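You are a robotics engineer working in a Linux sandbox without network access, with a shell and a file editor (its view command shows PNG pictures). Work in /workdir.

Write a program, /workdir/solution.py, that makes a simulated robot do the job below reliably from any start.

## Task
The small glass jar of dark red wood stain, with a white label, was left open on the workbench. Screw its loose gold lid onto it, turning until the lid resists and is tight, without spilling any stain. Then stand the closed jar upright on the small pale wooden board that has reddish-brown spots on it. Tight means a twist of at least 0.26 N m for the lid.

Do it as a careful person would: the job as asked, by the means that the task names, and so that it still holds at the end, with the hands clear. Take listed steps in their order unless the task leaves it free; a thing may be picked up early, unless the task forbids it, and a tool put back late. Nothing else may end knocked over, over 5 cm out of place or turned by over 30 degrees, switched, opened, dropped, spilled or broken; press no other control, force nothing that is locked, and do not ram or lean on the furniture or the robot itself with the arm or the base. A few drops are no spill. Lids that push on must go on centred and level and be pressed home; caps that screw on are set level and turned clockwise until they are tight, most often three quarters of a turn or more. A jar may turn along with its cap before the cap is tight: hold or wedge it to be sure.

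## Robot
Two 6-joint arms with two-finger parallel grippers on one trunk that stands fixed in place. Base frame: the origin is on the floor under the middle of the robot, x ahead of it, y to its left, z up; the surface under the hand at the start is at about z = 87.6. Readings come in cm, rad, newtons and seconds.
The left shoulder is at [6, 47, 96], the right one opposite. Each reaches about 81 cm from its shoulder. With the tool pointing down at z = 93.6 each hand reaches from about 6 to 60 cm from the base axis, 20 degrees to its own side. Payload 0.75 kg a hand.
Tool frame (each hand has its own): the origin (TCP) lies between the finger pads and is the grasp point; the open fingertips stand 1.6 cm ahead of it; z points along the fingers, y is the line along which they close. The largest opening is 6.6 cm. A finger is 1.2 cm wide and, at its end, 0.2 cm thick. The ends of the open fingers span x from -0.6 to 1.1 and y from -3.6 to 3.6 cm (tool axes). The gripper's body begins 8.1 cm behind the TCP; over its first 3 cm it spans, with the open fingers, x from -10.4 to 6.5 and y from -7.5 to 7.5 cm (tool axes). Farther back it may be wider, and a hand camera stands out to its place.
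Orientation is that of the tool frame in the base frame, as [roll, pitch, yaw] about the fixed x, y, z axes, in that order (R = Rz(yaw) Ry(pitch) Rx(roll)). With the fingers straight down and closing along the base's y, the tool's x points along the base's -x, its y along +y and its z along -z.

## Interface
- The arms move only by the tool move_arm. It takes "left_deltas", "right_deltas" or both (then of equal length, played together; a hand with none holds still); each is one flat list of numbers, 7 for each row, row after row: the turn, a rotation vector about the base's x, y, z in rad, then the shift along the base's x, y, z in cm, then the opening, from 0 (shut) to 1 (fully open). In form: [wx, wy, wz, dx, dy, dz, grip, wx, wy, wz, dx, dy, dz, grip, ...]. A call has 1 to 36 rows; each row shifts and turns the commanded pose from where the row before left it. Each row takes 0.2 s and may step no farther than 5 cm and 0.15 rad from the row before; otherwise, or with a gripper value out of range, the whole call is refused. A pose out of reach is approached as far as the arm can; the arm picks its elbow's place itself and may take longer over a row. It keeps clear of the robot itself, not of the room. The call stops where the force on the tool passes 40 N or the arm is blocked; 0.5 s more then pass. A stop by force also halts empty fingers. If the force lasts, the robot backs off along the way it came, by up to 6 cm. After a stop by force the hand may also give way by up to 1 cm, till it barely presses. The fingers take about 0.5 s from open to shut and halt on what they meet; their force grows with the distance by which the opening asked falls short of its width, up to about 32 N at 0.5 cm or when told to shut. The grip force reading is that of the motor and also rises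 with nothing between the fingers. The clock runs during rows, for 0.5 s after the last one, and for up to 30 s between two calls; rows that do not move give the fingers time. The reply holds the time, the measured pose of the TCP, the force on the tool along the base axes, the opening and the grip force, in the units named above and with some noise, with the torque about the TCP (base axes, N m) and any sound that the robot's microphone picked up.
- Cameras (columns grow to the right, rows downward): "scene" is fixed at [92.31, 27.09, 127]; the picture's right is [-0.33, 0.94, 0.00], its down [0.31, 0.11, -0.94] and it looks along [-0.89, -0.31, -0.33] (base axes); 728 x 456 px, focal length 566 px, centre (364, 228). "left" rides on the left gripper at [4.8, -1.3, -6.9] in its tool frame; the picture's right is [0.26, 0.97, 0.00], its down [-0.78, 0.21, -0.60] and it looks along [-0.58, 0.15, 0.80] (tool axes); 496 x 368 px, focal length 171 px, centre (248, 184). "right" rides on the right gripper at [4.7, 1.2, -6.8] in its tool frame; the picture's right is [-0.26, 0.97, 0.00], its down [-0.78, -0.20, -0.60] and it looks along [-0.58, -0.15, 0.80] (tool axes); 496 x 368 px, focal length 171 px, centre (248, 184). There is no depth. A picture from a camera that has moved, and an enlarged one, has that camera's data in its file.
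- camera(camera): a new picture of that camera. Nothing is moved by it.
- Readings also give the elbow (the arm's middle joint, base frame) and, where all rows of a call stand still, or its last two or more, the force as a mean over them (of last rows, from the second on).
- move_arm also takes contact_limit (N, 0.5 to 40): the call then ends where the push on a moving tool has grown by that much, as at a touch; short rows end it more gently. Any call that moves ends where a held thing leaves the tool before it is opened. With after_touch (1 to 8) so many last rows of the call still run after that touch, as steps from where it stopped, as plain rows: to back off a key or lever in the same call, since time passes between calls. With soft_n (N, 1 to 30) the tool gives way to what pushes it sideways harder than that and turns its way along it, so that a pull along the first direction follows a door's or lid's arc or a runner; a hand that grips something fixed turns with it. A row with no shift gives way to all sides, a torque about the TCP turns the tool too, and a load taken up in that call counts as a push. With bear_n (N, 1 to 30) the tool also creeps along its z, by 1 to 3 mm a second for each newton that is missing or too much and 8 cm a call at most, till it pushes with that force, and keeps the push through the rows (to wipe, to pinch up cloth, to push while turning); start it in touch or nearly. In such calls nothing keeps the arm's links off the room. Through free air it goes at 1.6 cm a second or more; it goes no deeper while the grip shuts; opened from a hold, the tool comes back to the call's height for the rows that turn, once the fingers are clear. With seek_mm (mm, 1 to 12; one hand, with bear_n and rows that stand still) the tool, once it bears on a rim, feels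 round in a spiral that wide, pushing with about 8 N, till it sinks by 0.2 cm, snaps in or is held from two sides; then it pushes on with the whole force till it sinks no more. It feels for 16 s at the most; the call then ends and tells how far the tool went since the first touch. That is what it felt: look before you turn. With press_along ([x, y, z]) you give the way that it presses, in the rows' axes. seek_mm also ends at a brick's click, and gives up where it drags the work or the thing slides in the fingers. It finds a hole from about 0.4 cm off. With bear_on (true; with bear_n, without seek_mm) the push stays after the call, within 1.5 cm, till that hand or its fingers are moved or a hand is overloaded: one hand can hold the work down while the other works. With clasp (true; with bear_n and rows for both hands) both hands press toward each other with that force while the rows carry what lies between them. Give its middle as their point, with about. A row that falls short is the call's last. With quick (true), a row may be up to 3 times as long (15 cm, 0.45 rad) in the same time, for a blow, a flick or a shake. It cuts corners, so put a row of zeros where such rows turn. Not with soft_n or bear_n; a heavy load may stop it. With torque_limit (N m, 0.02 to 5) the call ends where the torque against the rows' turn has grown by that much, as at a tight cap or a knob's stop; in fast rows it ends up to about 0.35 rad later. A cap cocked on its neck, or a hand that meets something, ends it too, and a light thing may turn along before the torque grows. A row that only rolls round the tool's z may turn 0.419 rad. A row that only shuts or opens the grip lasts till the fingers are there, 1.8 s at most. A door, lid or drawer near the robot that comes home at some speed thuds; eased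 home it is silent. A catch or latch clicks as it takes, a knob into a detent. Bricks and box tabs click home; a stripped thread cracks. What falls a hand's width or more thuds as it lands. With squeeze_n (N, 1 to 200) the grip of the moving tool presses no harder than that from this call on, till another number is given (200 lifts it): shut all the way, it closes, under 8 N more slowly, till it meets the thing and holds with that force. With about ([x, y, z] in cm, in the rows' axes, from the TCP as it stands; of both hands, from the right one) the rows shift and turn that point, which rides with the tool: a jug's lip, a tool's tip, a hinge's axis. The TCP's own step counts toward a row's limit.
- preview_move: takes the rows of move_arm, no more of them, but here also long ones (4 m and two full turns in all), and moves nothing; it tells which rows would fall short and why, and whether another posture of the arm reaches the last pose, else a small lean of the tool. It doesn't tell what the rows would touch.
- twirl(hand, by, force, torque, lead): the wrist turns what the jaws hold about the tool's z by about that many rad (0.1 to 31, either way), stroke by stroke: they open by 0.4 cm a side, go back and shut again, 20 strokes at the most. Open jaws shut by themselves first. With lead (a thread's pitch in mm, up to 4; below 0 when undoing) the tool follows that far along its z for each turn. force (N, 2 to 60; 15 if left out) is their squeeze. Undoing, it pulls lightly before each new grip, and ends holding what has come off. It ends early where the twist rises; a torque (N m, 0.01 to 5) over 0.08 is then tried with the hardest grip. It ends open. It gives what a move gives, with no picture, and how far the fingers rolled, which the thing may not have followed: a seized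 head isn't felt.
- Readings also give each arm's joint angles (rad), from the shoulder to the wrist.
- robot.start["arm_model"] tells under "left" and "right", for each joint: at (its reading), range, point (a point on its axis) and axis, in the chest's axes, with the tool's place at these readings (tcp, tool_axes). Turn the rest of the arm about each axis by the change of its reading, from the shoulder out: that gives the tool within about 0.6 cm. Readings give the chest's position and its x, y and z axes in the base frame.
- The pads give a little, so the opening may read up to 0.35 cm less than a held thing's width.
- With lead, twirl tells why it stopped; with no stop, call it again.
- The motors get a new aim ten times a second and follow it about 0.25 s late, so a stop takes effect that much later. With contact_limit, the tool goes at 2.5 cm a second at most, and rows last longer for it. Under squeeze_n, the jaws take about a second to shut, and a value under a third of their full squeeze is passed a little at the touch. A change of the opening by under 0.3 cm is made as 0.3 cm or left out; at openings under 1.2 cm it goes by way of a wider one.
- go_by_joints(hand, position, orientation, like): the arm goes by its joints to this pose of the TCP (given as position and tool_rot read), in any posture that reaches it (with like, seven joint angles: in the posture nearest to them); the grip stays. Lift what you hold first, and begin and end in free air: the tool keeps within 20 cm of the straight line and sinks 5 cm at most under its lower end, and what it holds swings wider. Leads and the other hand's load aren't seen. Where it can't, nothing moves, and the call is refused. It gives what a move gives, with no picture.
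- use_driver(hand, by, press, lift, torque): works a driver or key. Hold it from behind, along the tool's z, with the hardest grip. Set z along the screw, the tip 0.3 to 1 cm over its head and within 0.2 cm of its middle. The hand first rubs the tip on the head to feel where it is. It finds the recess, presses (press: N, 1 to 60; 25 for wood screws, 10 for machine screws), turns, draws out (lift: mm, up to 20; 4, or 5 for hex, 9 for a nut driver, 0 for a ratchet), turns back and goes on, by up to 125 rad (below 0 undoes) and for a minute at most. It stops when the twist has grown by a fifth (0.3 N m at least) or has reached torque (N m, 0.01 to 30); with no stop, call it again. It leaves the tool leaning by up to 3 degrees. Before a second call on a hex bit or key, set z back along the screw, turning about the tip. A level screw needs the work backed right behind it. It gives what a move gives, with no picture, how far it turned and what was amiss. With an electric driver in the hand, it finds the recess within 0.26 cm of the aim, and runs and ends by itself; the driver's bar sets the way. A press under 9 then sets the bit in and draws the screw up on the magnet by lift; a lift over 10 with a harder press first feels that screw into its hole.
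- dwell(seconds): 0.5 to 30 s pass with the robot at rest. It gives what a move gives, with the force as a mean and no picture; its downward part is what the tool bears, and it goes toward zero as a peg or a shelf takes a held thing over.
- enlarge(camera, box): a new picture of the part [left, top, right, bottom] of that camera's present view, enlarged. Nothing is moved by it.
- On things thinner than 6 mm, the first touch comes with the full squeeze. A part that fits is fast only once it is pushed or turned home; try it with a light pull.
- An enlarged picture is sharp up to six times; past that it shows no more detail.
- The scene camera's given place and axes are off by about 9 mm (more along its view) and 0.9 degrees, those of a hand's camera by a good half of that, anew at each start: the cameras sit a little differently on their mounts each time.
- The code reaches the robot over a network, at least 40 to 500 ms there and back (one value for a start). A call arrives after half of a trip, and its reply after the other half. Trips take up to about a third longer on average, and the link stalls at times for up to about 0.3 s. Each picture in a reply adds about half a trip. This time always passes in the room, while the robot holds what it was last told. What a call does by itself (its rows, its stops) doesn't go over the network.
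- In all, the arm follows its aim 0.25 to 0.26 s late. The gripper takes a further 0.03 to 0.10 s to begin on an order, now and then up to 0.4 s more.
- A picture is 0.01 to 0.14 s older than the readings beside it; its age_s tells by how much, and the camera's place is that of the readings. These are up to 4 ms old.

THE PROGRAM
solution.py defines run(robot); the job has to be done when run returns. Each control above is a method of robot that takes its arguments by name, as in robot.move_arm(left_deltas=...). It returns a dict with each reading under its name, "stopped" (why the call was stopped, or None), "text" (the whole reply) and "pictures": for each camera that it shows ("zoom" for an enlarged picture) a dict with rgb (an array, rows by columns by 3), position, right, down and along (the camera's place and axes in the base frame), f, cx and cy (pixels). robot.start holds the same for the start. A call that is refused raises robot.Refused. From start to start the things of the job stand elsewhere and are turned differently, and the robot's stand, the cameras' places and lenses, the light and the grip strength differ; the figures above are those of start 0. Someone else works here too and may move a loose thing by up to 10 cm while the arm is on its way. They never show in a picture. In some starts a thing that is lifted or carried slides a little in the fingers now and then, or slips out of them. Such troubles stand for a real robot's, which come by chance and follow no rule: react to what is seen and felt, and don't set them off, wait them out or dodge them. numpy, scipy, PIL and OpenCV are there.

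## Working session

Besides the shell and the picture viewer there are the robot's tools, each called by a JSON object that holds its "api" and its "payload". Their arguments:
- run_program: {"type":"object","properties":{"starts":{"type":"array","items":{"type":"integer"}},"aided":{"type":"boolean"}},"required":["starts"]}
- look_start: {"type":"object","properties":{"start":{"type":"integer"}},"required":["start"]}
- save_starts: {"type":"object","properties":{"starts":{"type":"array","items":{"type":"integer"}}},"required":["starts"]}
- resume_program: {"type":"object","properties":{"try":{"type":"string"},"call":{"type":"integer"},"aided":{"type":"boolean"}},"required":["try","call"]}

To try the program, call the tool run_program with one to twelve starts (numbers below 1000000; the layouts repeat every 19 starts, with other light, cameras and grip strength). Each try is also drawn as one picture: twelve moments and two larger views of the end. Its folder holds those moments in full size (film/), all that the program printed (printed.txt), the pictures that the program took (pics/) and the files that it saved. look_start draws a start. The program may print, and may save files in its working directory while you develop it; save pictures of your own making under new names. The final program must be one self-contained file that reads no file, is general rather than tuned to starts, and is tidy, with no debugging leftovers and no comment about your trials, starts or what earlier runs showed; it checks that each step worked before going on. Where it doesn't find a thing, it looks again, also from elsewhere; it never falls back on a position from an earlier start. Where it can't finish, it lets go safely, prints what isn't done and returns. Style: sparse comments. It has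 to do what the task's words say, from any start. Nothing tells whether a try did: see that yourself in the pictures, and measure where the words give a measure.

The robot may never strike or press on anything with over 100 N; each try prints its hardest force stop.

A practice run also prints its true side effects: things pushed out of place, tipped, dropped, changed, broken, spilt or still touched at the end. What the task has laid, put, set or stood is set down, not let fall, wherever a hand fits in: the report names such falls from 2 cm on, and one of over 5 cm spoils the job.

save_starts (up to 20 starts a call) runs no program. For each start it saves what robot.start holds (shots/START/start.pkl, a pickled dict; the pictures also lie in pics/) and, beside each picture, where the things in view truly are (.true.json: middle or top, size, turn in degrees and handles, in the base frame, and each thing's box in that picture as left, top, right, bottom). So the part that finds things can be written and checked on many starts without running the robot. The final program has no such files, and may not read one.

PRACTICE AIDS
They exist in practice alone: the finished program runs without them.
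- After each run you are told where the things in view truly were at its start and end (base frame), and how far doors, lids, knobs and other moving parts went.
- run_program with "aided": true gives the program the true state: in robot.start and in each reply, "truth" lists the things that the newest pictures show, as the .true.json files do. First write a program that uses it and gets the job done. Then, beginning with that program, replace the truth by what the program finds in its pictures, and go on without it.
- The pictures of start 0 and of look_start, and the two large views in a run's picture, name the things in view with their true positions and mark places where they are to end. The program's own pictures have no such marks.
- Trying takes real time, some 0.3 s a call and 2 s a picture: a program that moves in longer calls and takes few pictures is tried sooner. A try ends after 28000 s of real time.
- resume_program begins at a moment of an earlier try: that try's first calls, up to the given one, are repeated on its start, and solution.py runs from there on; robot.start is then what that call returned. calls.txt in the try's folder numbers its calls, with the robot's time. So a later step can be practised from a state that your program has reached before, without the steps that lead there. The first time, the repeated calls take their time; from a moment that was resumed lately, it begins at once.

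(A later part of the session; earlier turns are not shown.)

View /tmp/m_left_0.png

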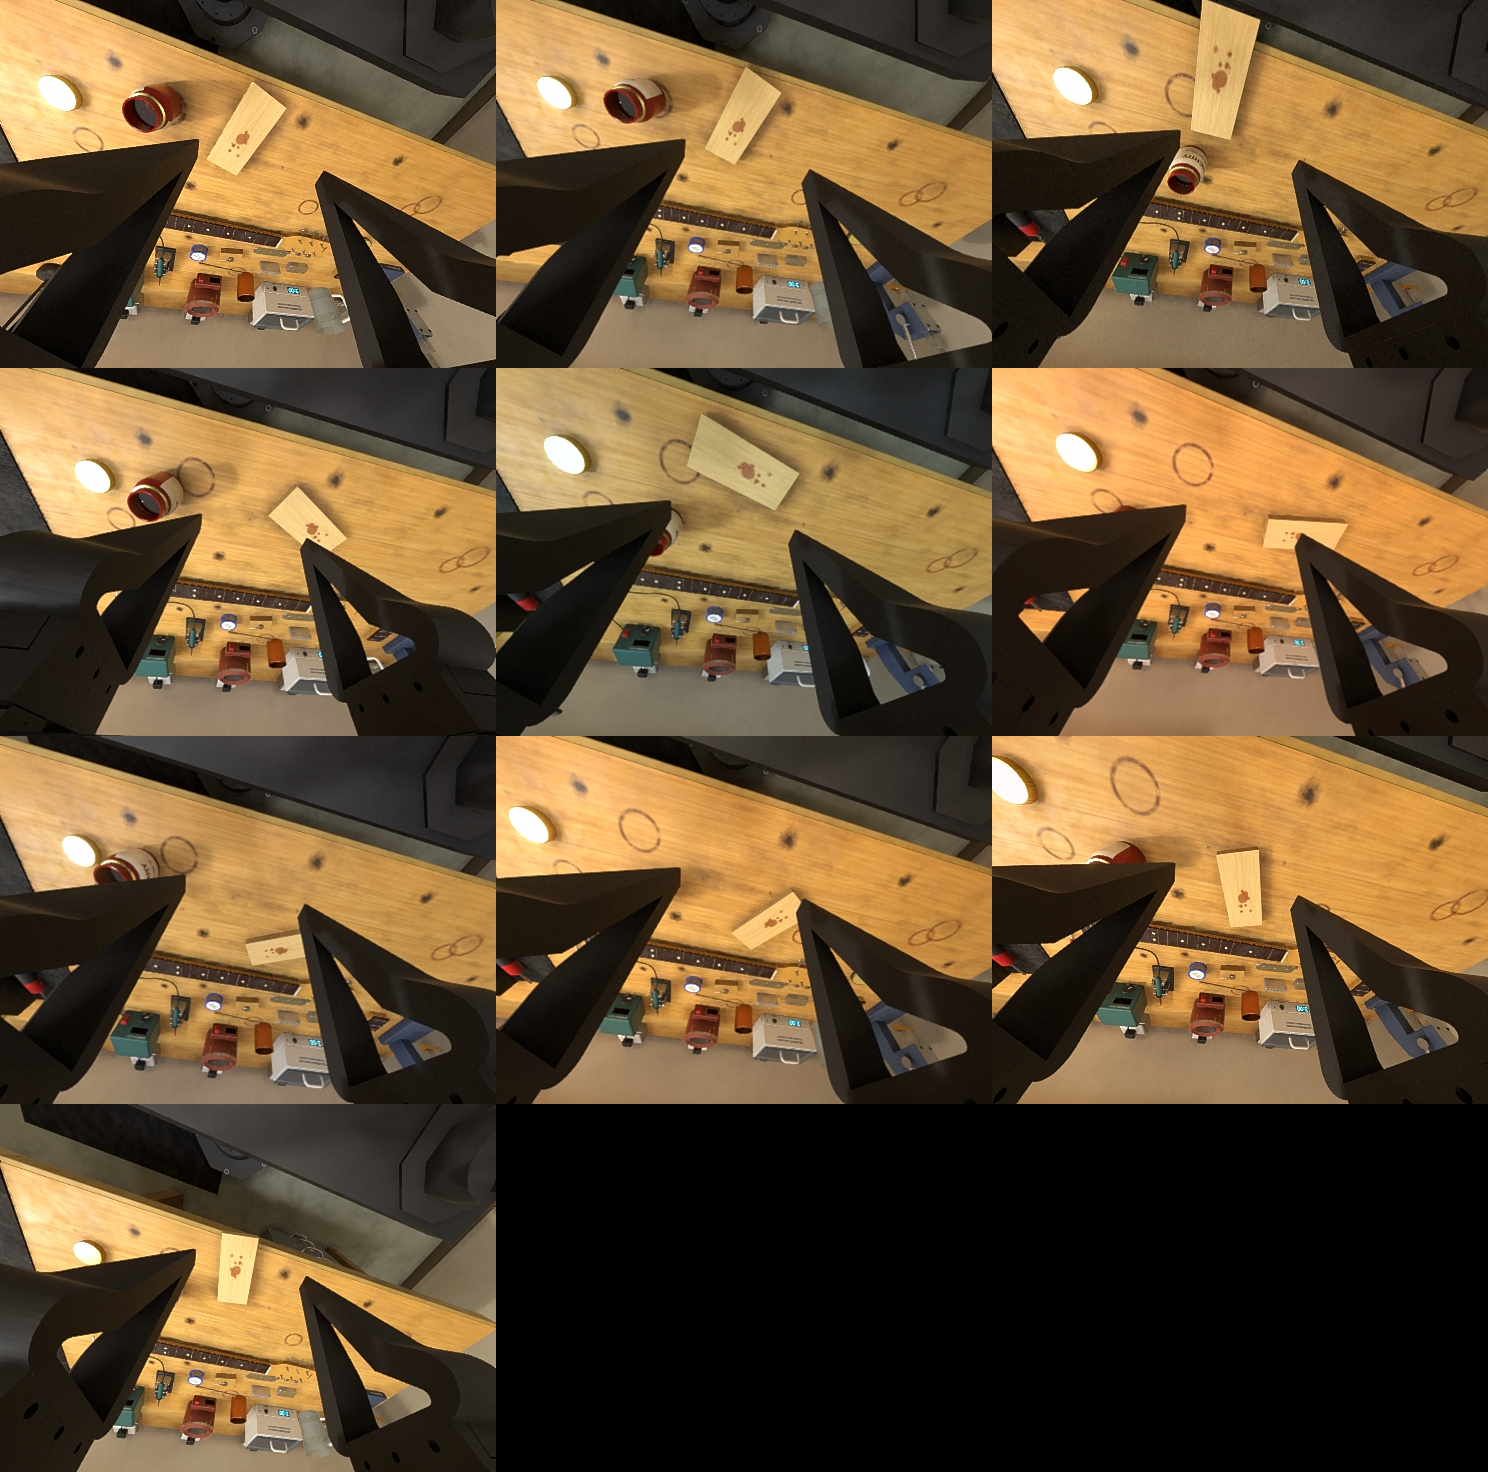

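View /tmp/m_right_0.png

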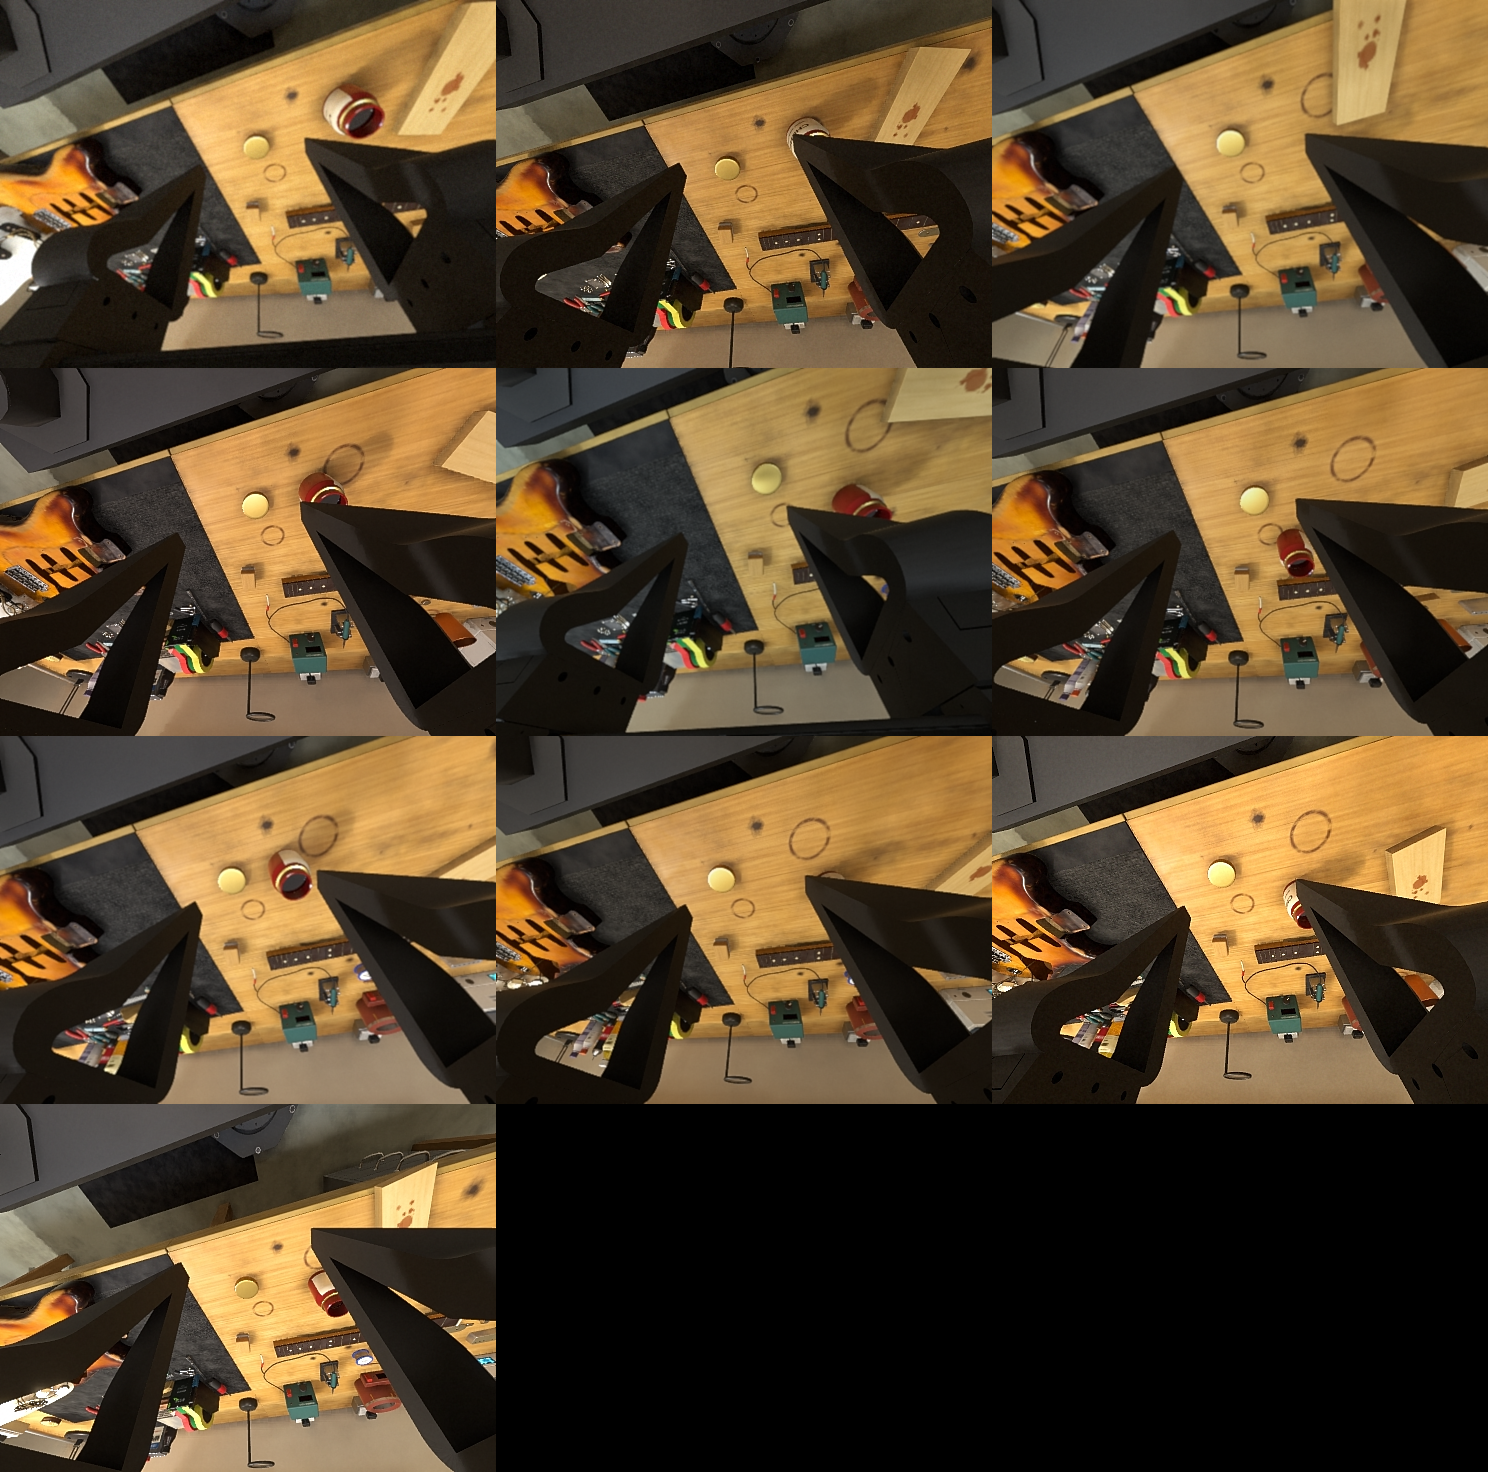

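```bash
cd /workdir; python3 - <<'E'
import pickle, json, numpy as np
from scipy.spatial.transform import Rotation as Ro
np.set_printoptions(precision=2,suppress=True,linewidth=200)
for i in range(19):
    d=pickle.load(open(f'shots/{i}/start.pkl','rb'))
    s=f'{i:2d} '
    for h in ['left','right']:
        R=Ro.from_euler('xyz',d[h+'_tool_rot']).as_matrix(); p=np.array(d[h+'_position']); c=d['pictures'][h]
        s+=f"{h} {R.T@(c['position']-p)} al {R.T@c['along']} rt {R.T@c['right']} gap {d[h+'_finger_gap']} | "
    print(s)
E
cat > solution.py <<'E'
import numpy as np, pickle, time
from scipy.spatial.transform import Rotation as Ro
np.set_printoptions(precision=3,suppress=True,linewidth=200)
DOWN=np.diag([-1.,1,-1])
LOG=[]
def run(robot):
    st={'r':robot.start}
    def rec(tag,r):
        LOG.append((tag,r))
        if 'left_position' in r: st['r']=r
        return r
    def pose(h):
        r=st['r']; return np.array(r[h+'_position']),Ro.from_euler('xyz',r[h+'_tool_rot']).as_matrix()
    def go(h,p,R,g=1,tag='',**k):
        p0,R0=pose(h); w=Ro.from_matrix(R@R0.T).as_rotvec(); d=np.array(p)-p0
        n=int(max(1,np.ceil(np.linalg.norm(d)/2.5),np.ceil(np.linalg.norm(w)/.12)))
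        rows=[*(w/n),*(d/n),g]*n+[0,0,0,0,0,0,g]*2
        r=rec(tag,robot.move_arm(**{h+'_deltas':[float(x) for x in rows]},**k))
        p1,R1=pose(h)
        print(tag,h,'err',p1-p,np.degrees(Ro.from_matrix(R1@R.T).as_rotvec()),'F',r[h+'_force'],r[h+'_ft_torque'],r['stopped'],list(r.get('pictures',{})),r['time'])
        return r
    T={t['name']:t for t in robot.start['truth']}
    print(robot.start['truth'])
    print([m for m in dir(robot) if not m.startswith('_')])
    lid=np.array(T['lid']['centre']); jar=np.array(T['stain jar']['centre'])
    r=go('left',[30,30,113],DOWN,tag='park')
    print(r['text']); print(r.keys())
    for i in range(3): go('right',[lid[0],lid[1],100],DOWN,tag='overlid')
    r=rec('cam',robot.camera(camera='right')); print(r['text'], r.keys())
    r=rec('zoom',robot.enlarge(camera='right',box=[190,90,310,180])); print(r['text'],{k:(v if k!='rgb' else v.shape) for k,v in r['pictures']['zoom'].items()})
    r=rec('zoom',robot.enlarge(camera='right',box=[0,0,496,368])); print(r['text'],{k:(v if k!='rgb' else v.shape) for k,v in r['pictures']['zoom'].items()})
    r=rec('zoom',robot.enlarge(camera='scene',box=[150,150,400,400])); print(r['text'],{k:(v if k!='rgb' else v.shape) for k,v in r['pictures']['zoom'].items()})
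    r=rec('zoom',robot.enlarge(camera='scene',box=[310,295,410,395]))
    r=rec('zoom',robot.enlarge(camera='scene',box=[190,330,270,390]))
    for i in range(2): go('right',[lid[0],lid[1],93],DOWN,tag='lowlid')
    r=rec('cam',robot.camera(camera='right'))
    r=rec('zoom',robot.enlarge(camera='right',box=[150,80,350,230]))
    go('right',[lid[0],lid[1],104],DOWN,tag='up')
    for i in range(2): go('right',[jar[0],jar[1],104],DOWN,tag='overjar')
    r=rec('cam',robot.camera(camera='right'))
    r=rec('zoom',robot.enlarge(camera='right',box=[170,70,330,200]))
    go('right',[jar[0],jar[1],104],DOWN,g=0,tag='shut')
    r=rec('cam',robot.camera(camera='right'))
    print(robot.dwell(seconds=1)['text'])
    print(robot.preview_move(right_deltas=[0,0,0,50,0,0,1])['text'])
    pickle.dump(LOG,open('log.pkl','wb'))
E
```

```text
 0 left [ 4.78 -1.24 -7.02] al [-0.58  0.15  0.8 ] rt [0.26 0.97 0.  ] gap 6.59 | right [ 4.69  1.28 -6.9 ] al [-0.58 -0.15  0.8 ] rt [-0.26  0.97  0.  ] gap 6.59 | 
 1 left [ 4.8  -1.22 -7.  ] al [-0.58  0.15  0.8 ] rt [ 0.25  0.97 -0.  ] gap 6.61 | right [ 4.8   1.28 -7.  ] al [-0.58 -0.15  0.8 ] rt [-0.26  0.97 -0.  ] gap 6.61 | 
 2 left [ 4.76 -1.28 -7.01] al [-0.58  0.15  0.8 ] rt [0.26 0.97 0.  ] gap 6.61 | right [ 4.72  1.31 -7.03] al [-0.58 -0.15  0.8 ] rt [-0.26  0.97  0.  ] gap 6.61 | 
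 3 left [ 4.75 -1.21 -6.98] al [-0.58  0.15  0.8 ] rt [ 0.26  0.97 -0.  ] gap 6.6 | right [ 4.77  1.33 -7.01] al [-0.58 -0.15  0.8 ] rt [-0.26  0.97  0.  ] gap 6.6 | 
 4 left [ 4.75 -1.3  -7.01] al [-0.58  0.15  0.8 ] rt [0.26 0.97 0.  ] gap 6.6 | right [ 4.74  1.29 -6.99] al [-0.58 -0.15  0.8 ] rt [-0.26  0.97  0.  ] gap 6.6 | 
 5 left [ 4.8  -1.25 -7.  ] al [-0.58  0.15  0.8 ] rt [0.26 0.97 0.  ] gap 6.59 | right [ 4.82  1.26 -7.  ] al [-0.58 -0.15  0.8 ] rt [-0.26  0.97  0.  ] gap 6.59 | 
 6 left [ 4.86 -1.25 -7.04] al [-0.58  0.15  0.8 ] rt [ 0.26  0.97 -0.  ] gap 6.6 | right [ 4.84  1.26 -7.01] al [-0.58 -0.15  0.8 ] rt [-0.26  0.97 -0.  ] gap 6.6 | 
 7 left [ 4.79 -1.21 -6.99] al [-0.58  0.15  0.8 ] rt [ 0.26  0.97 -0.  ] gap 6.59 | right [ 4.81  1.31 -6.98] al [-0.58 -0.15  0.8 ] rt [-0.26  0.97 -0.  ] gap 6.59 | 
 8 left [ 4.81 -1.22 -7.03] al [-0.58  0.15  0.8 ] rt [0.26 0.97 0.  ] gap 6.6 | right [ 4.8   1.29 -7.02] al [-0.58 -0.15  0.8 ] rt [-0.26  0.97 -0.  ] gap 6.6 | 
 9 left [ 4.78 -1.28 -7.  ] al [-0.58  0.15  0.8 ] rt [0.26 0.97 0.  ] gap 6.61 | right [ 4.8   1.24 -6.99] al [-0.58 -0.15  0.8 ] rt [-0.26  0.97  0.  ] gap 6.61 | 
10 left [ 4.77 -1.28 -6.98] al [-0.58  0.15  0.8 ] rt [0.26 0.97 0.  ] gap 6.59 | right [ 4.8   1.22 -7.02] al [-0.58 -0.15  0.8 ] rt [-0.25  0.97 -0.  ] gap 6.59 | 
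11 left [ 4.77 -1.29 -7.03] al [-0.58  0.15  0.8 ] rt [0.26 0.97 0.  ] gap 6.59 | right [ 4.76  1.27 -7.04] al [-0.58 -0.15  0.8 ] rt [-0.26  0.97  0.  ] gap 6.59 | 
12 left [ 4.83 -1.26 -6.99] al [-0.58  0.15  0.8 ] rt [0.26 0.97 0.  ] gap 6.59 | right [ 4.8   1.23 -7.02] al [-0.58 -0.15  0.8 ] rt [-0.26  0.97  0.  ] gap 6.59 | 
13 left [ 4.76 -1.29 -7.01] al [-0.58  0.15  0.8 ] rt [0.26 0.97 0.  ] gap 6.59 | right [ 4.74  1.28 -6.99] al [-0.58 -0.15  0.8 ] rt [-0.26  0.97  0.  ] gap 6.59 | 
14 left [ 4.76 -1.26 -7.02] al [-0.58  0.15  0.8 ] rt [ 0.26  0.97 -0.  ] gap 6.59 | right [ 4.72  1.31 -7.04] al [-0.58 -0.15  0.8 ] rt [-0.26  0.97 -0.  ] gap 6.59 | 
15 left [ 4.81 -1.23 -7.01] al [-0.58  0.15  0.8 ] rt [0.26 0.97 0.  ] gap 6.59 | right [ 4.84  1.27 -7.04] al [-0.58 -0.15  0.8 ] rt [-0.26  0.97  0.  ] gap 6.59 | 
16 left [ 4.79 -1.23 -7.  ] al [-0.58  0.15  0.8 ] rt [ 0.26  0.97 -0.  ] gap 6.6 | right [ 4.82  1.28 -6.98] al [-0.58 -0.15  0.8 ] rt [-0.25  0.97 -0.  ] gap 6.6 | 
17 left [ 4.74 -1.28 -7.  ] al [-0.58  0.15  0.8 ] rt [ 0.26  0.97 -0.  ] gap 6.6 | right [ 4.72  1.27 -7.  ] al [-0.58 -0.15  0.8 ] rt [-0.26  0.97  0.  ] gap 6.6 | 
18 left [ 4.78 -1.24 -6.99] al [-0.58  0.15  0.8 ] rt [0.26 0.97 0.  ] gap 6.6 | right [ 4.69  1.28 -6.73] al [-0.58 -0.15  0.8 ] rt [-0.26  0.97  0.  ] gap 6.6 | 
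```

{"api": "run_program", "payload": {"starts": [0], "aided": true}}

```text
start 0: the program ran to its end; ended at 17 s after 23 calls; force stops 0; side effects: none; picture: runs/002_start0/film.png
truly, at the start (base frame, cm): stain jar middle [35.5, 5.7, 92.0], turned 47.0 degrees; maple blank middle [36.3, 20.0, 88.6], turned 74.0 degrees; lid middle [39.0, -10.0, 88.3], turned -90.0 degrees; felt rubbing block middle [57.0, -16.0, 89.1], turned -10.0 degrees; guitar neck middle [63.0, 24.3, 89.1], turned 90.0 degrees
truly, at the end (base frame, cm): stain jar middle [35.5, 5.7, 92.0], turned 47.0 degrees; maple blank middle [36.3, 20.0, 88.6], turned 74.0 degrees; lid middle [39.0, -10.0, 88.3], turned -90.0 degrees; felt rubbing block middle [57.0, -16.0, 89.1], turned -10.0 degrees; guitar neck middle [63.0, 24.3, 89.1], turned 90.0 degrees; iron lead middle [77.8, -6.0, 88.3]
xt', 'taken', 'truth', 'pictures'])
4.09 times; it has an f, cx and cy of its own {'position': array([ 34.35,  -8.8 , 106.57]), 'right': array([ 0.253,  0.967, -0.008]), 'down': array([ 0.78 , -0.199,  0.593]), 'along': array([ 0.572, -0.157, -0.805]), 'f': 699.2, 'cx': 239.8, 'cy': 384.4, 'age_s': 0.046, 'rgb': (368, 496, 3)}
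1.00 times; it has an f, cx and cy of its own {'position': array([ 34.35,  -8.8 , 106.57]), 'right': array([ 0.253,  0.967, -0.008]), 'down': array([ 0.78 , -0.199,  0.593]), 'along': array([ 0.572, -0.157, -0.805]), 'f': 171.0, 'cx': 248.0, 'cy': 184.0, 'age_s': 0.035, 'rgb': (368, 496, 3)}
1.82 times; it has an f, cx and cy of its own {'position': array([ 92.31,  27.09, 127.  ]), 'right': array([-0.329,  0.944,  0.   ]), 'down': array([ 0.31 ,  0.108, -0.944]), 'along': array([-0.892, -0.311, -0.329]), 'f': 1031.5, 'cx': 526.3, 'cy': 142.3, 'age_s': 0.074, 'rgb': (456, 728, 3)}
lowlid right err [ 0.09 -0.1   0.31] [ 0.091 -0.172 -0.378] F [-0.2, 1.3, 5.6] [-0.37, 0.2, -0.03] None [] 8.9
lowlid right err [ 0.09 -0.03 -0.03] [-0.092 -0.229 -0.206] F [-0.1, -1.2, 5.7] [-0.26, 0.37, -0.07] None [] 10.0
up right err [-0.12  0.   -0.67] [-0.607  0.401  0.093] F [-12.1, -14.1, -8.4] [0.26, -0.34, -0.03] None [] 12.2
overjar right err [ 2.25 -9.51 -0.5 ] [-0.895  0.513  0.324] F [-5.8, -7.5, -1.6] [0.07, -0.17, 0.01] None [] 13.3
overjar right err [ 2.15 -9.27 -0.32] [-0.493  0.113  0.264] F [-0.3, -0.4, 2.0] [-0.37, 0.18, 0.0] None [] 14.1
shut right err [ 2.03 -9.07 -0.8 ] [-0.61   0.685  0.439] F [1.1, 0.3, 1.4] [-0.24, 0.26, 0.06] None [] 15.6
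time: 17.2
left_position: [30.19, 29.98, 112.98]
left_tool_rot: [3.14, -0.007, 3.14]
left_force: [3.3, -4.1, 2.8]
left_mean force: [5.36, -4.43, 3.3]
left_ft_torque: [0.12, 0.09, 0.1]
left_finger_gap: 6.59
left_finger_force: 0.1
left_joint angles: [0.611, -0.183, 0.0, 1.539, 0.003, 1.792, 0.609]
left_elbow: [6.31, 46.78, 126.61]
right_position: [37.53, -3.36, 103.19]
right_tool_rot: [-3.131, -0.012, -3.134]
right_force: [0.0, 1.2, 1.5]
right_mean force: [0.6, 0.26, 1.03]
right_ft_torque: [-0.22, 0.19, 0.02]
right_finger_gap: 0.0
right_finger_force: 25.3
right_joint angles: [0.942, 0.895, 0.0, 0.225, 0.005, 2.037, 0.939]
right_elbow: [21.91, -25.01, 110.09]
chest position: [0.01, -0.0, 96.0]
chest axes: [[1.0, 0.0, 0.0], [0.0, 1.0, 0.0], [0.0, 0.0, 1.0]]
right hand would fall short: row 1 (row 1: the arm is stretched; short by 49.7 cm and 0.0 rad; no clear posture reaches the last pose from here)
```

```bash
cd /workdir; ls -R runs | head -60; cat runs/002_start0/printed.txt | cut -c1-400 | head -50; cat runs/002_start0/calls.txt | cut -c1-200
```

```text
runs:
002_start0

runs/002_start0:
calls.txt
film
film.png
log.pkl
pics
printed.txt
solution.py

runs/002_start0/film:
00_0s.png
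01_0s.png
02_6s.png
03_6s.png
04_6s.png
05_12s.png
06_12s.png
07_17s.png
08_17s.png
09_17s.png
10_17s.png
11_17s.png

runs/002_start0/pics:
000_left.json
000_left.png
000_right.json
000_right.png
000_scene.json
000_scene.png
006_right.json
006_right.png
007_zoom.json
007_zoom.png
008_zoom.json
008_zoom.png
009_zoom.json
009_zoom.png
010_zoom.json
010_zoom.png
011_zoom.json
011_zoom.png
014_right.json
014_right.png
015_zoom.json
015_zoom.png
020_right.json
020_right.png
021_zoom.json
021_zoom.png
023_right.json
023_right.png
[{'name': 'stain jar', 'centre': [35.5, 5.7, 92.0], 'size': [6.0, 6.0, 8.8], 'yaw': 47.0, 'tilt': 0, 'foot_top_z': [87.6, 96.4]}, {'name': 'maple blank', 'centre': [36.3, 20.0, 88.6], 'size': [7.0, 16.0, 2.0], 'yaw': 74.0, 'tilt': 0, 'foot_top_z': [87.6, 89.6]}, {'name': 'lid', 'centre': [39.0, -10.0, 88.3], 'size': [5.1, 5.1, 1.5], 'yaw': -90.0, 'tilt': 0, 'foot_top_z': [87.6, 89.1]}, {'name': 'f
['Refused', 'start']
park left err [ 0.22 -0.14  0.04] [ 0.206  0.515 -0.092] F [10.3, -8.8, 9.2] [0.31, 0.19, 0.07] None [] 2.0
time: 2.0
left_position: [30.22, 29.86, 113.04]
left_tool_rot: [3.138, -0.009, 3.14]
left_force: [10.3, -8.8, 9.2]
left_mean force: [9.91, -8.38, 8.72]
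left_ft_torque: [0.31, 0.19, 0.07]
left_finger_gap: 6.59
left_finger_force: 0.0
left_joint angles: [0.614, -0.178, 0.0, 1.534, 0.002, 1.796, 0.613]
left_elbow: [6.39, 46.72, 126.6]
right_position: [28.18, -6.89, 111.51]
right_tool_rot: [-3.135, -0.007, -3.138]
right_force: [-5.6, -9.6, -8.0]
right_mean force: [-5.78, -9.65, -7.66]
right_ft_torque: [0.07, -0.12, 0.0]
right_finger_gap: 6.59
right_finger_force: 0.1
right_joint angles: [1.065, 0.435, 0.0, 0.768, 0.003, 1.948, 1.061]
right_elbow: [14.8, -31.19, 120.69]
left joints allow a turn about the tool's z of: [3.665, -2.443]
chest position: [0.01, -0.0, 96.0]
chest axes: [[1.0, 0.0, 0.0], [0.0, 1.0, 0.0], [0.0, 0.0, 1.0]]
dict_keys(['stopped', 'text', 'time', 'left_position', 'left_tool_rot', 'left_force', 'left_mean force', 'left_ft_torque', 'left_finger_gap', 'left_finger_force', 'left_joint angles', 'left_elbow', 'right_position', 'right_tool_rot', 'right_force', 'right_mean force', 'right_ft_torque', 'right_finger_gap', 'right_finger_force', 'right_joint angles', 'right_elbow', "left joints allow a turn about t
overlid right err [-0.25 -0.12  0.86] [ 0.492 -0.173 -0.205] F [1.0, 2.1, 6.9] [-0.23, 0.32, -0.04] None [] 4.4
overlid right err [ 0.02  0.01 -0.08] [ 0.435 -0.228  0.207] F [-0.2, 0.9, 5.0] [-0.21, 0.37, -0.07] None [] 5.5
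overlid right err [ 0.01 -0.09 -0.38] [-0.264  0.286  0.207] F [-14.0, -15.5, -6.1] [0.4, -0.14, -0.02] None [] 6.7
taken dict_keys(['stopped', 'text', 'taken', 'truth', 'pictures'])
4.09 times; it has an f, cx and cy of its own {'position': array([ 34.35,  -8.8 , 106.57]), 'right': array([ 0.253,  0.967, -0.008]), 'down': array([ 0.78 , -0.199,  0.593]), 'along': array([ 0.572, -0.157, -0.805]), 'f': 699.2, 'cx': 239.8, 'cy': 384.4, 'age_s': 0.046, 'rgb': (368, 496, 3)}
1.00 times; it has an f, cx and cy of its own {'position': array([ 34.35,  -8.8 , 106.57]), 'right': array([ 0.253,  0.967, -0.008]), 'down': array([ 0.78 , -0.199,  0.593]), 'along': array([ 0.572, -0.157, -0.805]), 'f': 171.0, 'cx': 248.0, 'cy': 184.0, 'age_s': 0.035, 'rgb': (368, 496, 3)}
1.82 times; it has an f, cx and cy of its own {'position': array([ 92.31,  27.09, 127.  ]), 'right': array([-0.329,  0.944,  0.   ]), 'down': array([ 0.31 ,  0.108, -0.944]), 'along': array([-0.892, -0.311, -0.329]), 'f': 1031.5, 'cx': 526.3, 'cy': 142.3, 'age_s': 0.074, 'rgb': (456, 728, 3)}
lowlid right err [ 0.09 -0.1   0.31] [ 0.091 -0.172 -0.378] F [-0.2, 1.3, 5.6] [-0.37, 0.2, -0.03] None [] 8.9
lowlid right err [ 0.09 -0.03 -0.03] [-0.092 -0.229 -0.206] F [-0.1, -1.2, 5.7] [-0.26, 0.37, -0.07] None [] 10.0
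up right err [-0.12  0.   -0.67] [-0.607  0.401  0.093] F [-12.1, -14.1, -8.4] [0.26, -0.34, -0.03] None [] 12.2
overjar right err [ 2.25 -9.51 -0.5 ] [-0.895  0.513  0.324] F [-5.8, -7.5, -1.6] [0.07, -0.17, 0.01] None [] 13.3
overjar right err [ 2.15 -9.27 -0.32] [-0.493  0.113  0.264] F [-0.3, -0.4, 2.0] [-0.37, 0.18, 0.0] None [] 14.1
shut right err [ 2.03 -9.07 -0.8 ] [-0.61   0.685  0.439] F [1.1, 0.3, 1.4] [-0.24, 0.26, 0.06] None [] 15.6
time: 17.2
left_position: [30.19, 29.98, 112.98]
left_tool_rot: [3.14, -0.007, 3.14]
left_force: [3.3, -4.1, 2.8]
left_mean force: [5.36, -4.43, 3.3]
left_ft_torque: [0.12, 0.09, 0.1]
left_finger_gap: 6.59
left_finger_force: 0.1
left_joint angles: [0.611, -0.183, 0.0, 1.539, 0.003, 1.792, 0.609]
left_elbow: [6.31, 46.78, 126.61]
right_position: [37.53, -3.36, 103.19]
1 2.0 s move_arm
2 4.4 s move_arm
3 5.5 s move_arm
4 6.7 s move_arm
5 6.8 s camera
6 6.8 s enlarge
7 6.9 s enlarge
8 7.0 s enlarge
9 7.2 s enlarge
10 7.3 s enlarge
11 8.9 s move_arm
12 10.0 s move_arm
13 10.1 s camera
14 10.2 s enlarge
15 12.2 s move_arm
16 13.3 s move_arm
17 14.1 s move_arm
18 14.1 s camera
19 14.2 s enlarge
20 15.6 s move_arm
21 15.6 s camera
22 17.2 s dwell
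23 17.3 s preview_move
```

View /workdir/runs/002_start0/film.png

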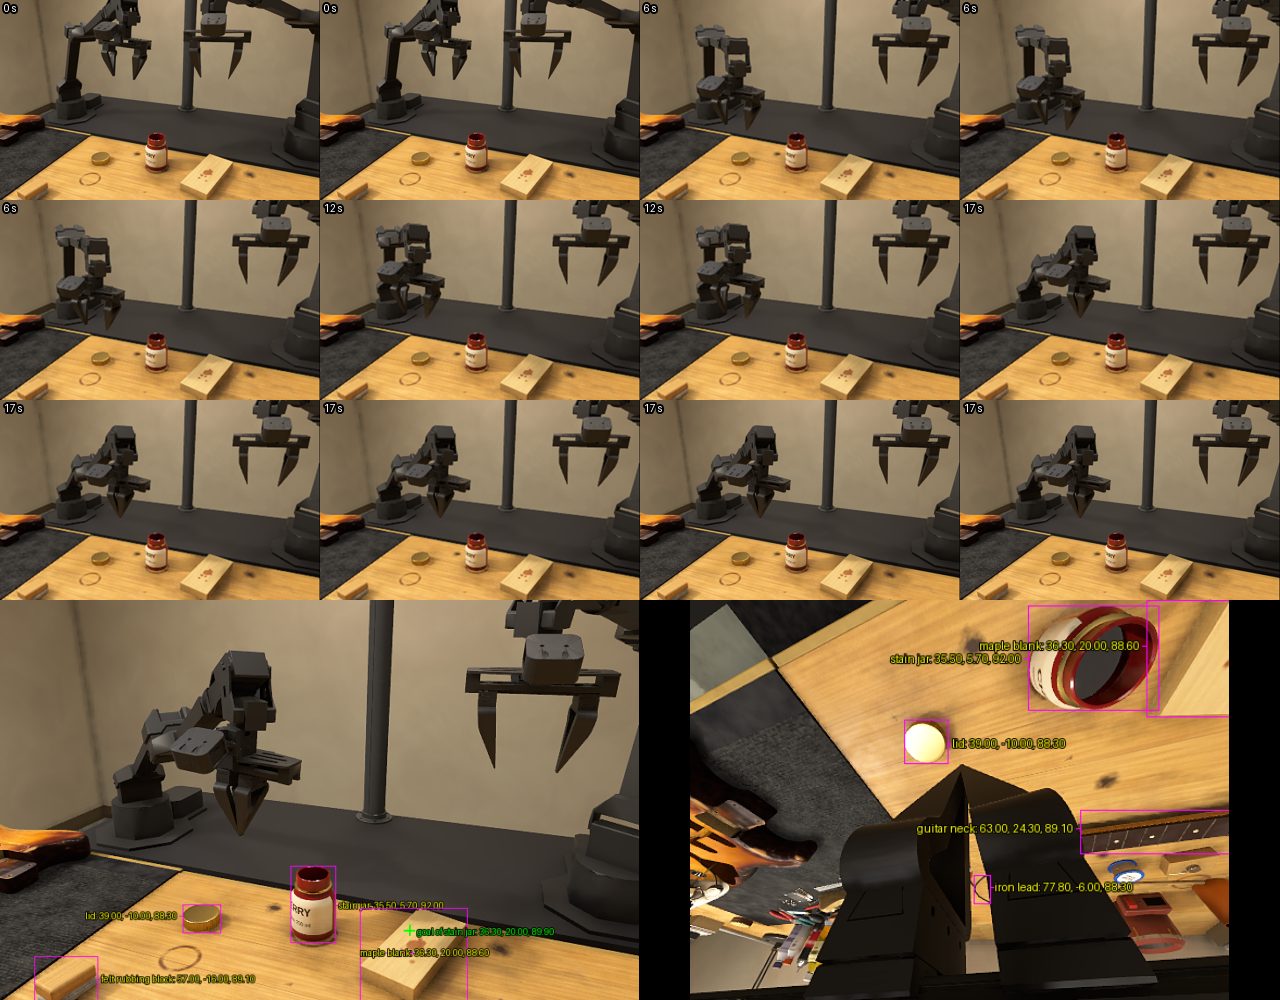

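```bash
cd /workdir; cat > mont.py <<'E'
import sys
from PIL import Image, ImageDraw
def mont(files,out,cols=3,w=None):
    ims=[Image.open(f).convert('RGB') if isinstance(f,str) else Image.fromarray(f) for f in files]
    if w: ims=[im.resize((w,int(im.size[1]*w/im.size[0])),Image.LANCZOS) for im in ims]
    W=max(i.size[0] for i in ims); H=max(i.size[1] for i in ims)
    M=Image.new('RGB',(W*cols,H*((len(ims)+cols-1)//cols)))
    for j,im in enumerate(ims):
        M.paste(im,((j%cols)*W,(j//cols)*H))
        if isinstance(files[j],str): ImageDraw.Draw(M).text(((j%cols)*W+3,(j//cols)*H+3),files[j][-28:],fill=(0,255,255))
    M.save(out)
if __name__=='__main__':
    mont(sys.argv[4:],sys.argv[1],int(sys.argv[2]),int(sys.argv[3]) or None)
E
cd runs/002_start0/pics; python3 ../../../mont.py /tmp/a.png 3 0 006_right.png 007_zoom.png 014_right.png 015_zoom.png 023_right.png 020_right.png; python3 ../../../mont.py /tmp/b.png 2 0 009_zoom.png 010_zoom.png 011_zoom.png
```

```text
(no output)
```

View /tmp/a.png

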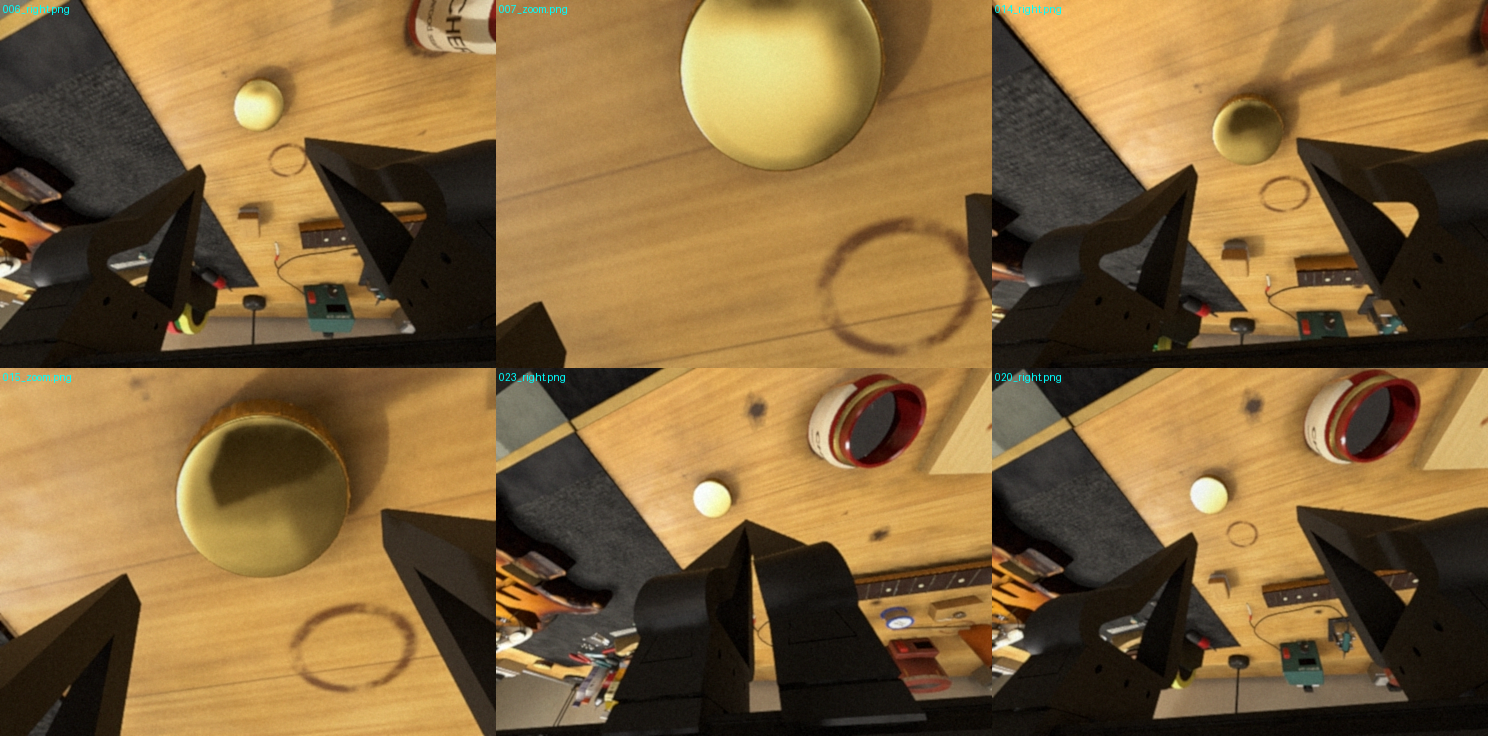

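View /tmp/b.png

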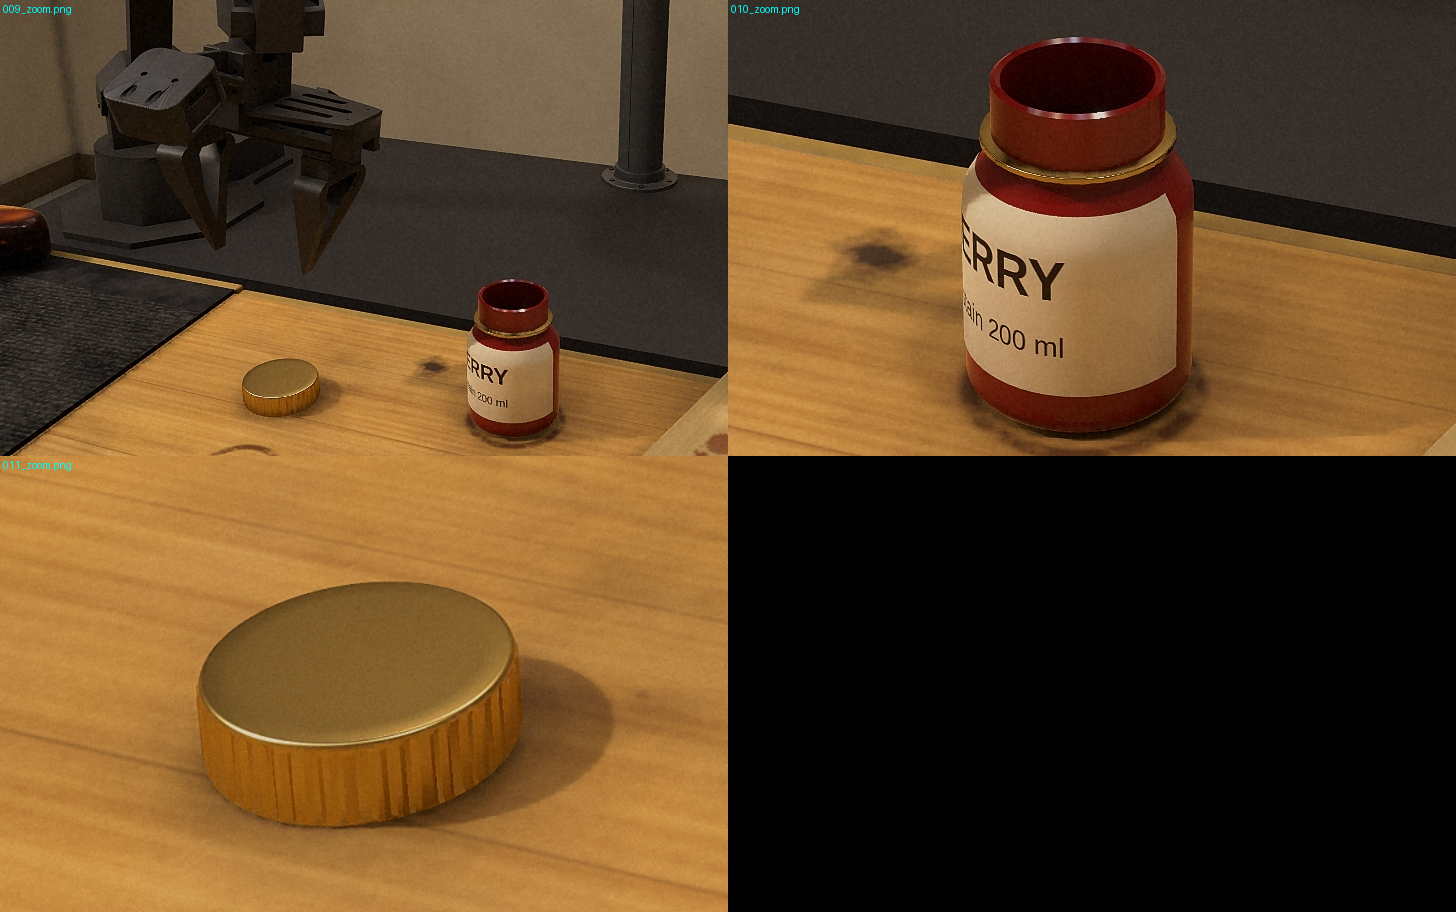

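```bash
cd /workdir; cat > devlib.py <<'E'
import numpy as np, pickle, time
from scipy.spatial.transform import Rotation as Ro
np.set_printoptions(precision=2,suppress=True,linewidth=200)
DOWN=np.diag([-1.,1,-1])
def Rz(a): return Ro.from_rotvec([0,0,np.radians(a)]).as_matrix()
def side(yaw,pitch):
    z=np.array([np.cos(np.radians(yaw))*np.cos(np.radians(pitch)),np.sin(np.radians(yaw))*np.cos(np.radians(pitch)),-np.sin(np.radians(pitch))])
    y=np.array([-np.sin(np.radians(yaw)),np.cos(np.radians(yaw)),0])
    return np.c_[np.cross(y,z),y,z]
class Dev:
    def __init__(s,robot):
        s.robot=robot; s.r=robot.start; s.LOG=[('start',robot.start,robot.start)]
        s.T={t['name']:t for t in robot.start.get('truth',[])}
    def rec(s,tag,r):
        if 'left_position' in r: s.r=r
        s.LOG.append((tag,r,s.r))
        for t in r.get('truth',[]): s.T[t['name']]=t
        return r
    def pose(s,h):
        r=s.r; return np.array(r[h+'_position']),Ro.from_euler('xyz',r[h+'_tool_rot']).as_matrix()
    def rows(s,h,rows,tag='',**k):
        return s.rec(tag,s.robot.move_arm(**{h+'_deltas':[float(x) for x in np.ravel(rows)]},**k))
    def go(s,h,p,R,g=1,tag='',step=2.5,quiet=False,**k):
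        p0,R0=s.pose(h); w=Ro.from_matrix(R@R0.T).as_rotvec(); d=np.array(p)-p0
        n=int(max(1,np.ceil(np.linalg.norm(d)/step),np.ceil(np.linalg.norm(w)/.12)))
        r=s.rows(h,[*(w/n),*(d/n),g]*n+[0,0,0,0,0,0,g]*2,tag,**k)
        p1,R1=s.pose(h)
        if not quiet: print(tag,h,'err',p1-p,np.degrees(Ro.from_matrix(R1@R.T).as_rotvec()),'F',r[h+'_force'],r[h+'_ft_torque'],r['stopped'],r['time'])
        return r
    def cam(s,c,tag=''): return s.rec(tag,s.robot.camera(camera=c))
    def zoom(s,c,box,tag=''): return s.rec(tag,s.robot.enlarge(camera=c,box=[int(b) for b in box]))
    def save(s): pickle.dump(s.LOG,open('log.pkl','wb'))
E
cat > exp.py <<'E'
def run(robot):
    D=Dev(robot)
    D.go('left',[28,28,113],DOWN,tag='park')
    D.go('right',[30,-8,104],DOWN,tag='w')
    if abs(D.T['stain jar']['centre'][1]-5.7)<.1:
      for ax in [None,0,1,2]:
        out=[]
        for sgn,stp in ([(0,0)]*4 if ax is None else [(1,.1)]*5+[(-1,.1)]*5+[(1,.3)]*2+[(-1,.3)]*2):
            d=np.zeros(3)
            if ax is not None: d[ax]=sgn*stp
            p0=D.pose('right')[0]
            D.rows('right',[0,0,0,*d,1]+[0,0,0,0,0,0,1]*2)
            out.append(D.pose('right')[0]-p0)
        print('axis',ax); print(np.array(out).T)
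    for p,yaw in [([30,-8,104],0),([36,-14,104],0),([30,-8,104],0),([24,-4,104],0),([30,-8,104],0),([30,-8,110],0),([30,-8,104],0),([30,-8,104],45),([30,-8,104],90),([30,-8,104],-45),([38,-18,100],0),([38,-18,94],0),([38,-18,100],60),([42,-12,104],0),([30,-20,108],0)]:
        D.go('right',p,Rz(yaw)@DOWN,quiet=True); D.cam('right','cal')
    D.go('right',[28,-25,112],DOWN)
    for p,R in [([28,28,113],DOWN),([34,15,108],DOWN),([40,22,104],DOWN),([30,10,106],Rz(-50)@DOWN),([30,12,104],side(-55,60)),([28,16,102],side(-55,45)),([28,16,102],side(-55,30)),([32,18,102],side(-45,30)),([28,16,102],side(-55,30))]:
        D.go('left',p,R); D.cam('left','cal')
    print(D.r['left_joint angles'])
    D.cam('scene')
    D.save()
E
cat devlib.py exp.py > solution.py
```

```text
(no output)
```

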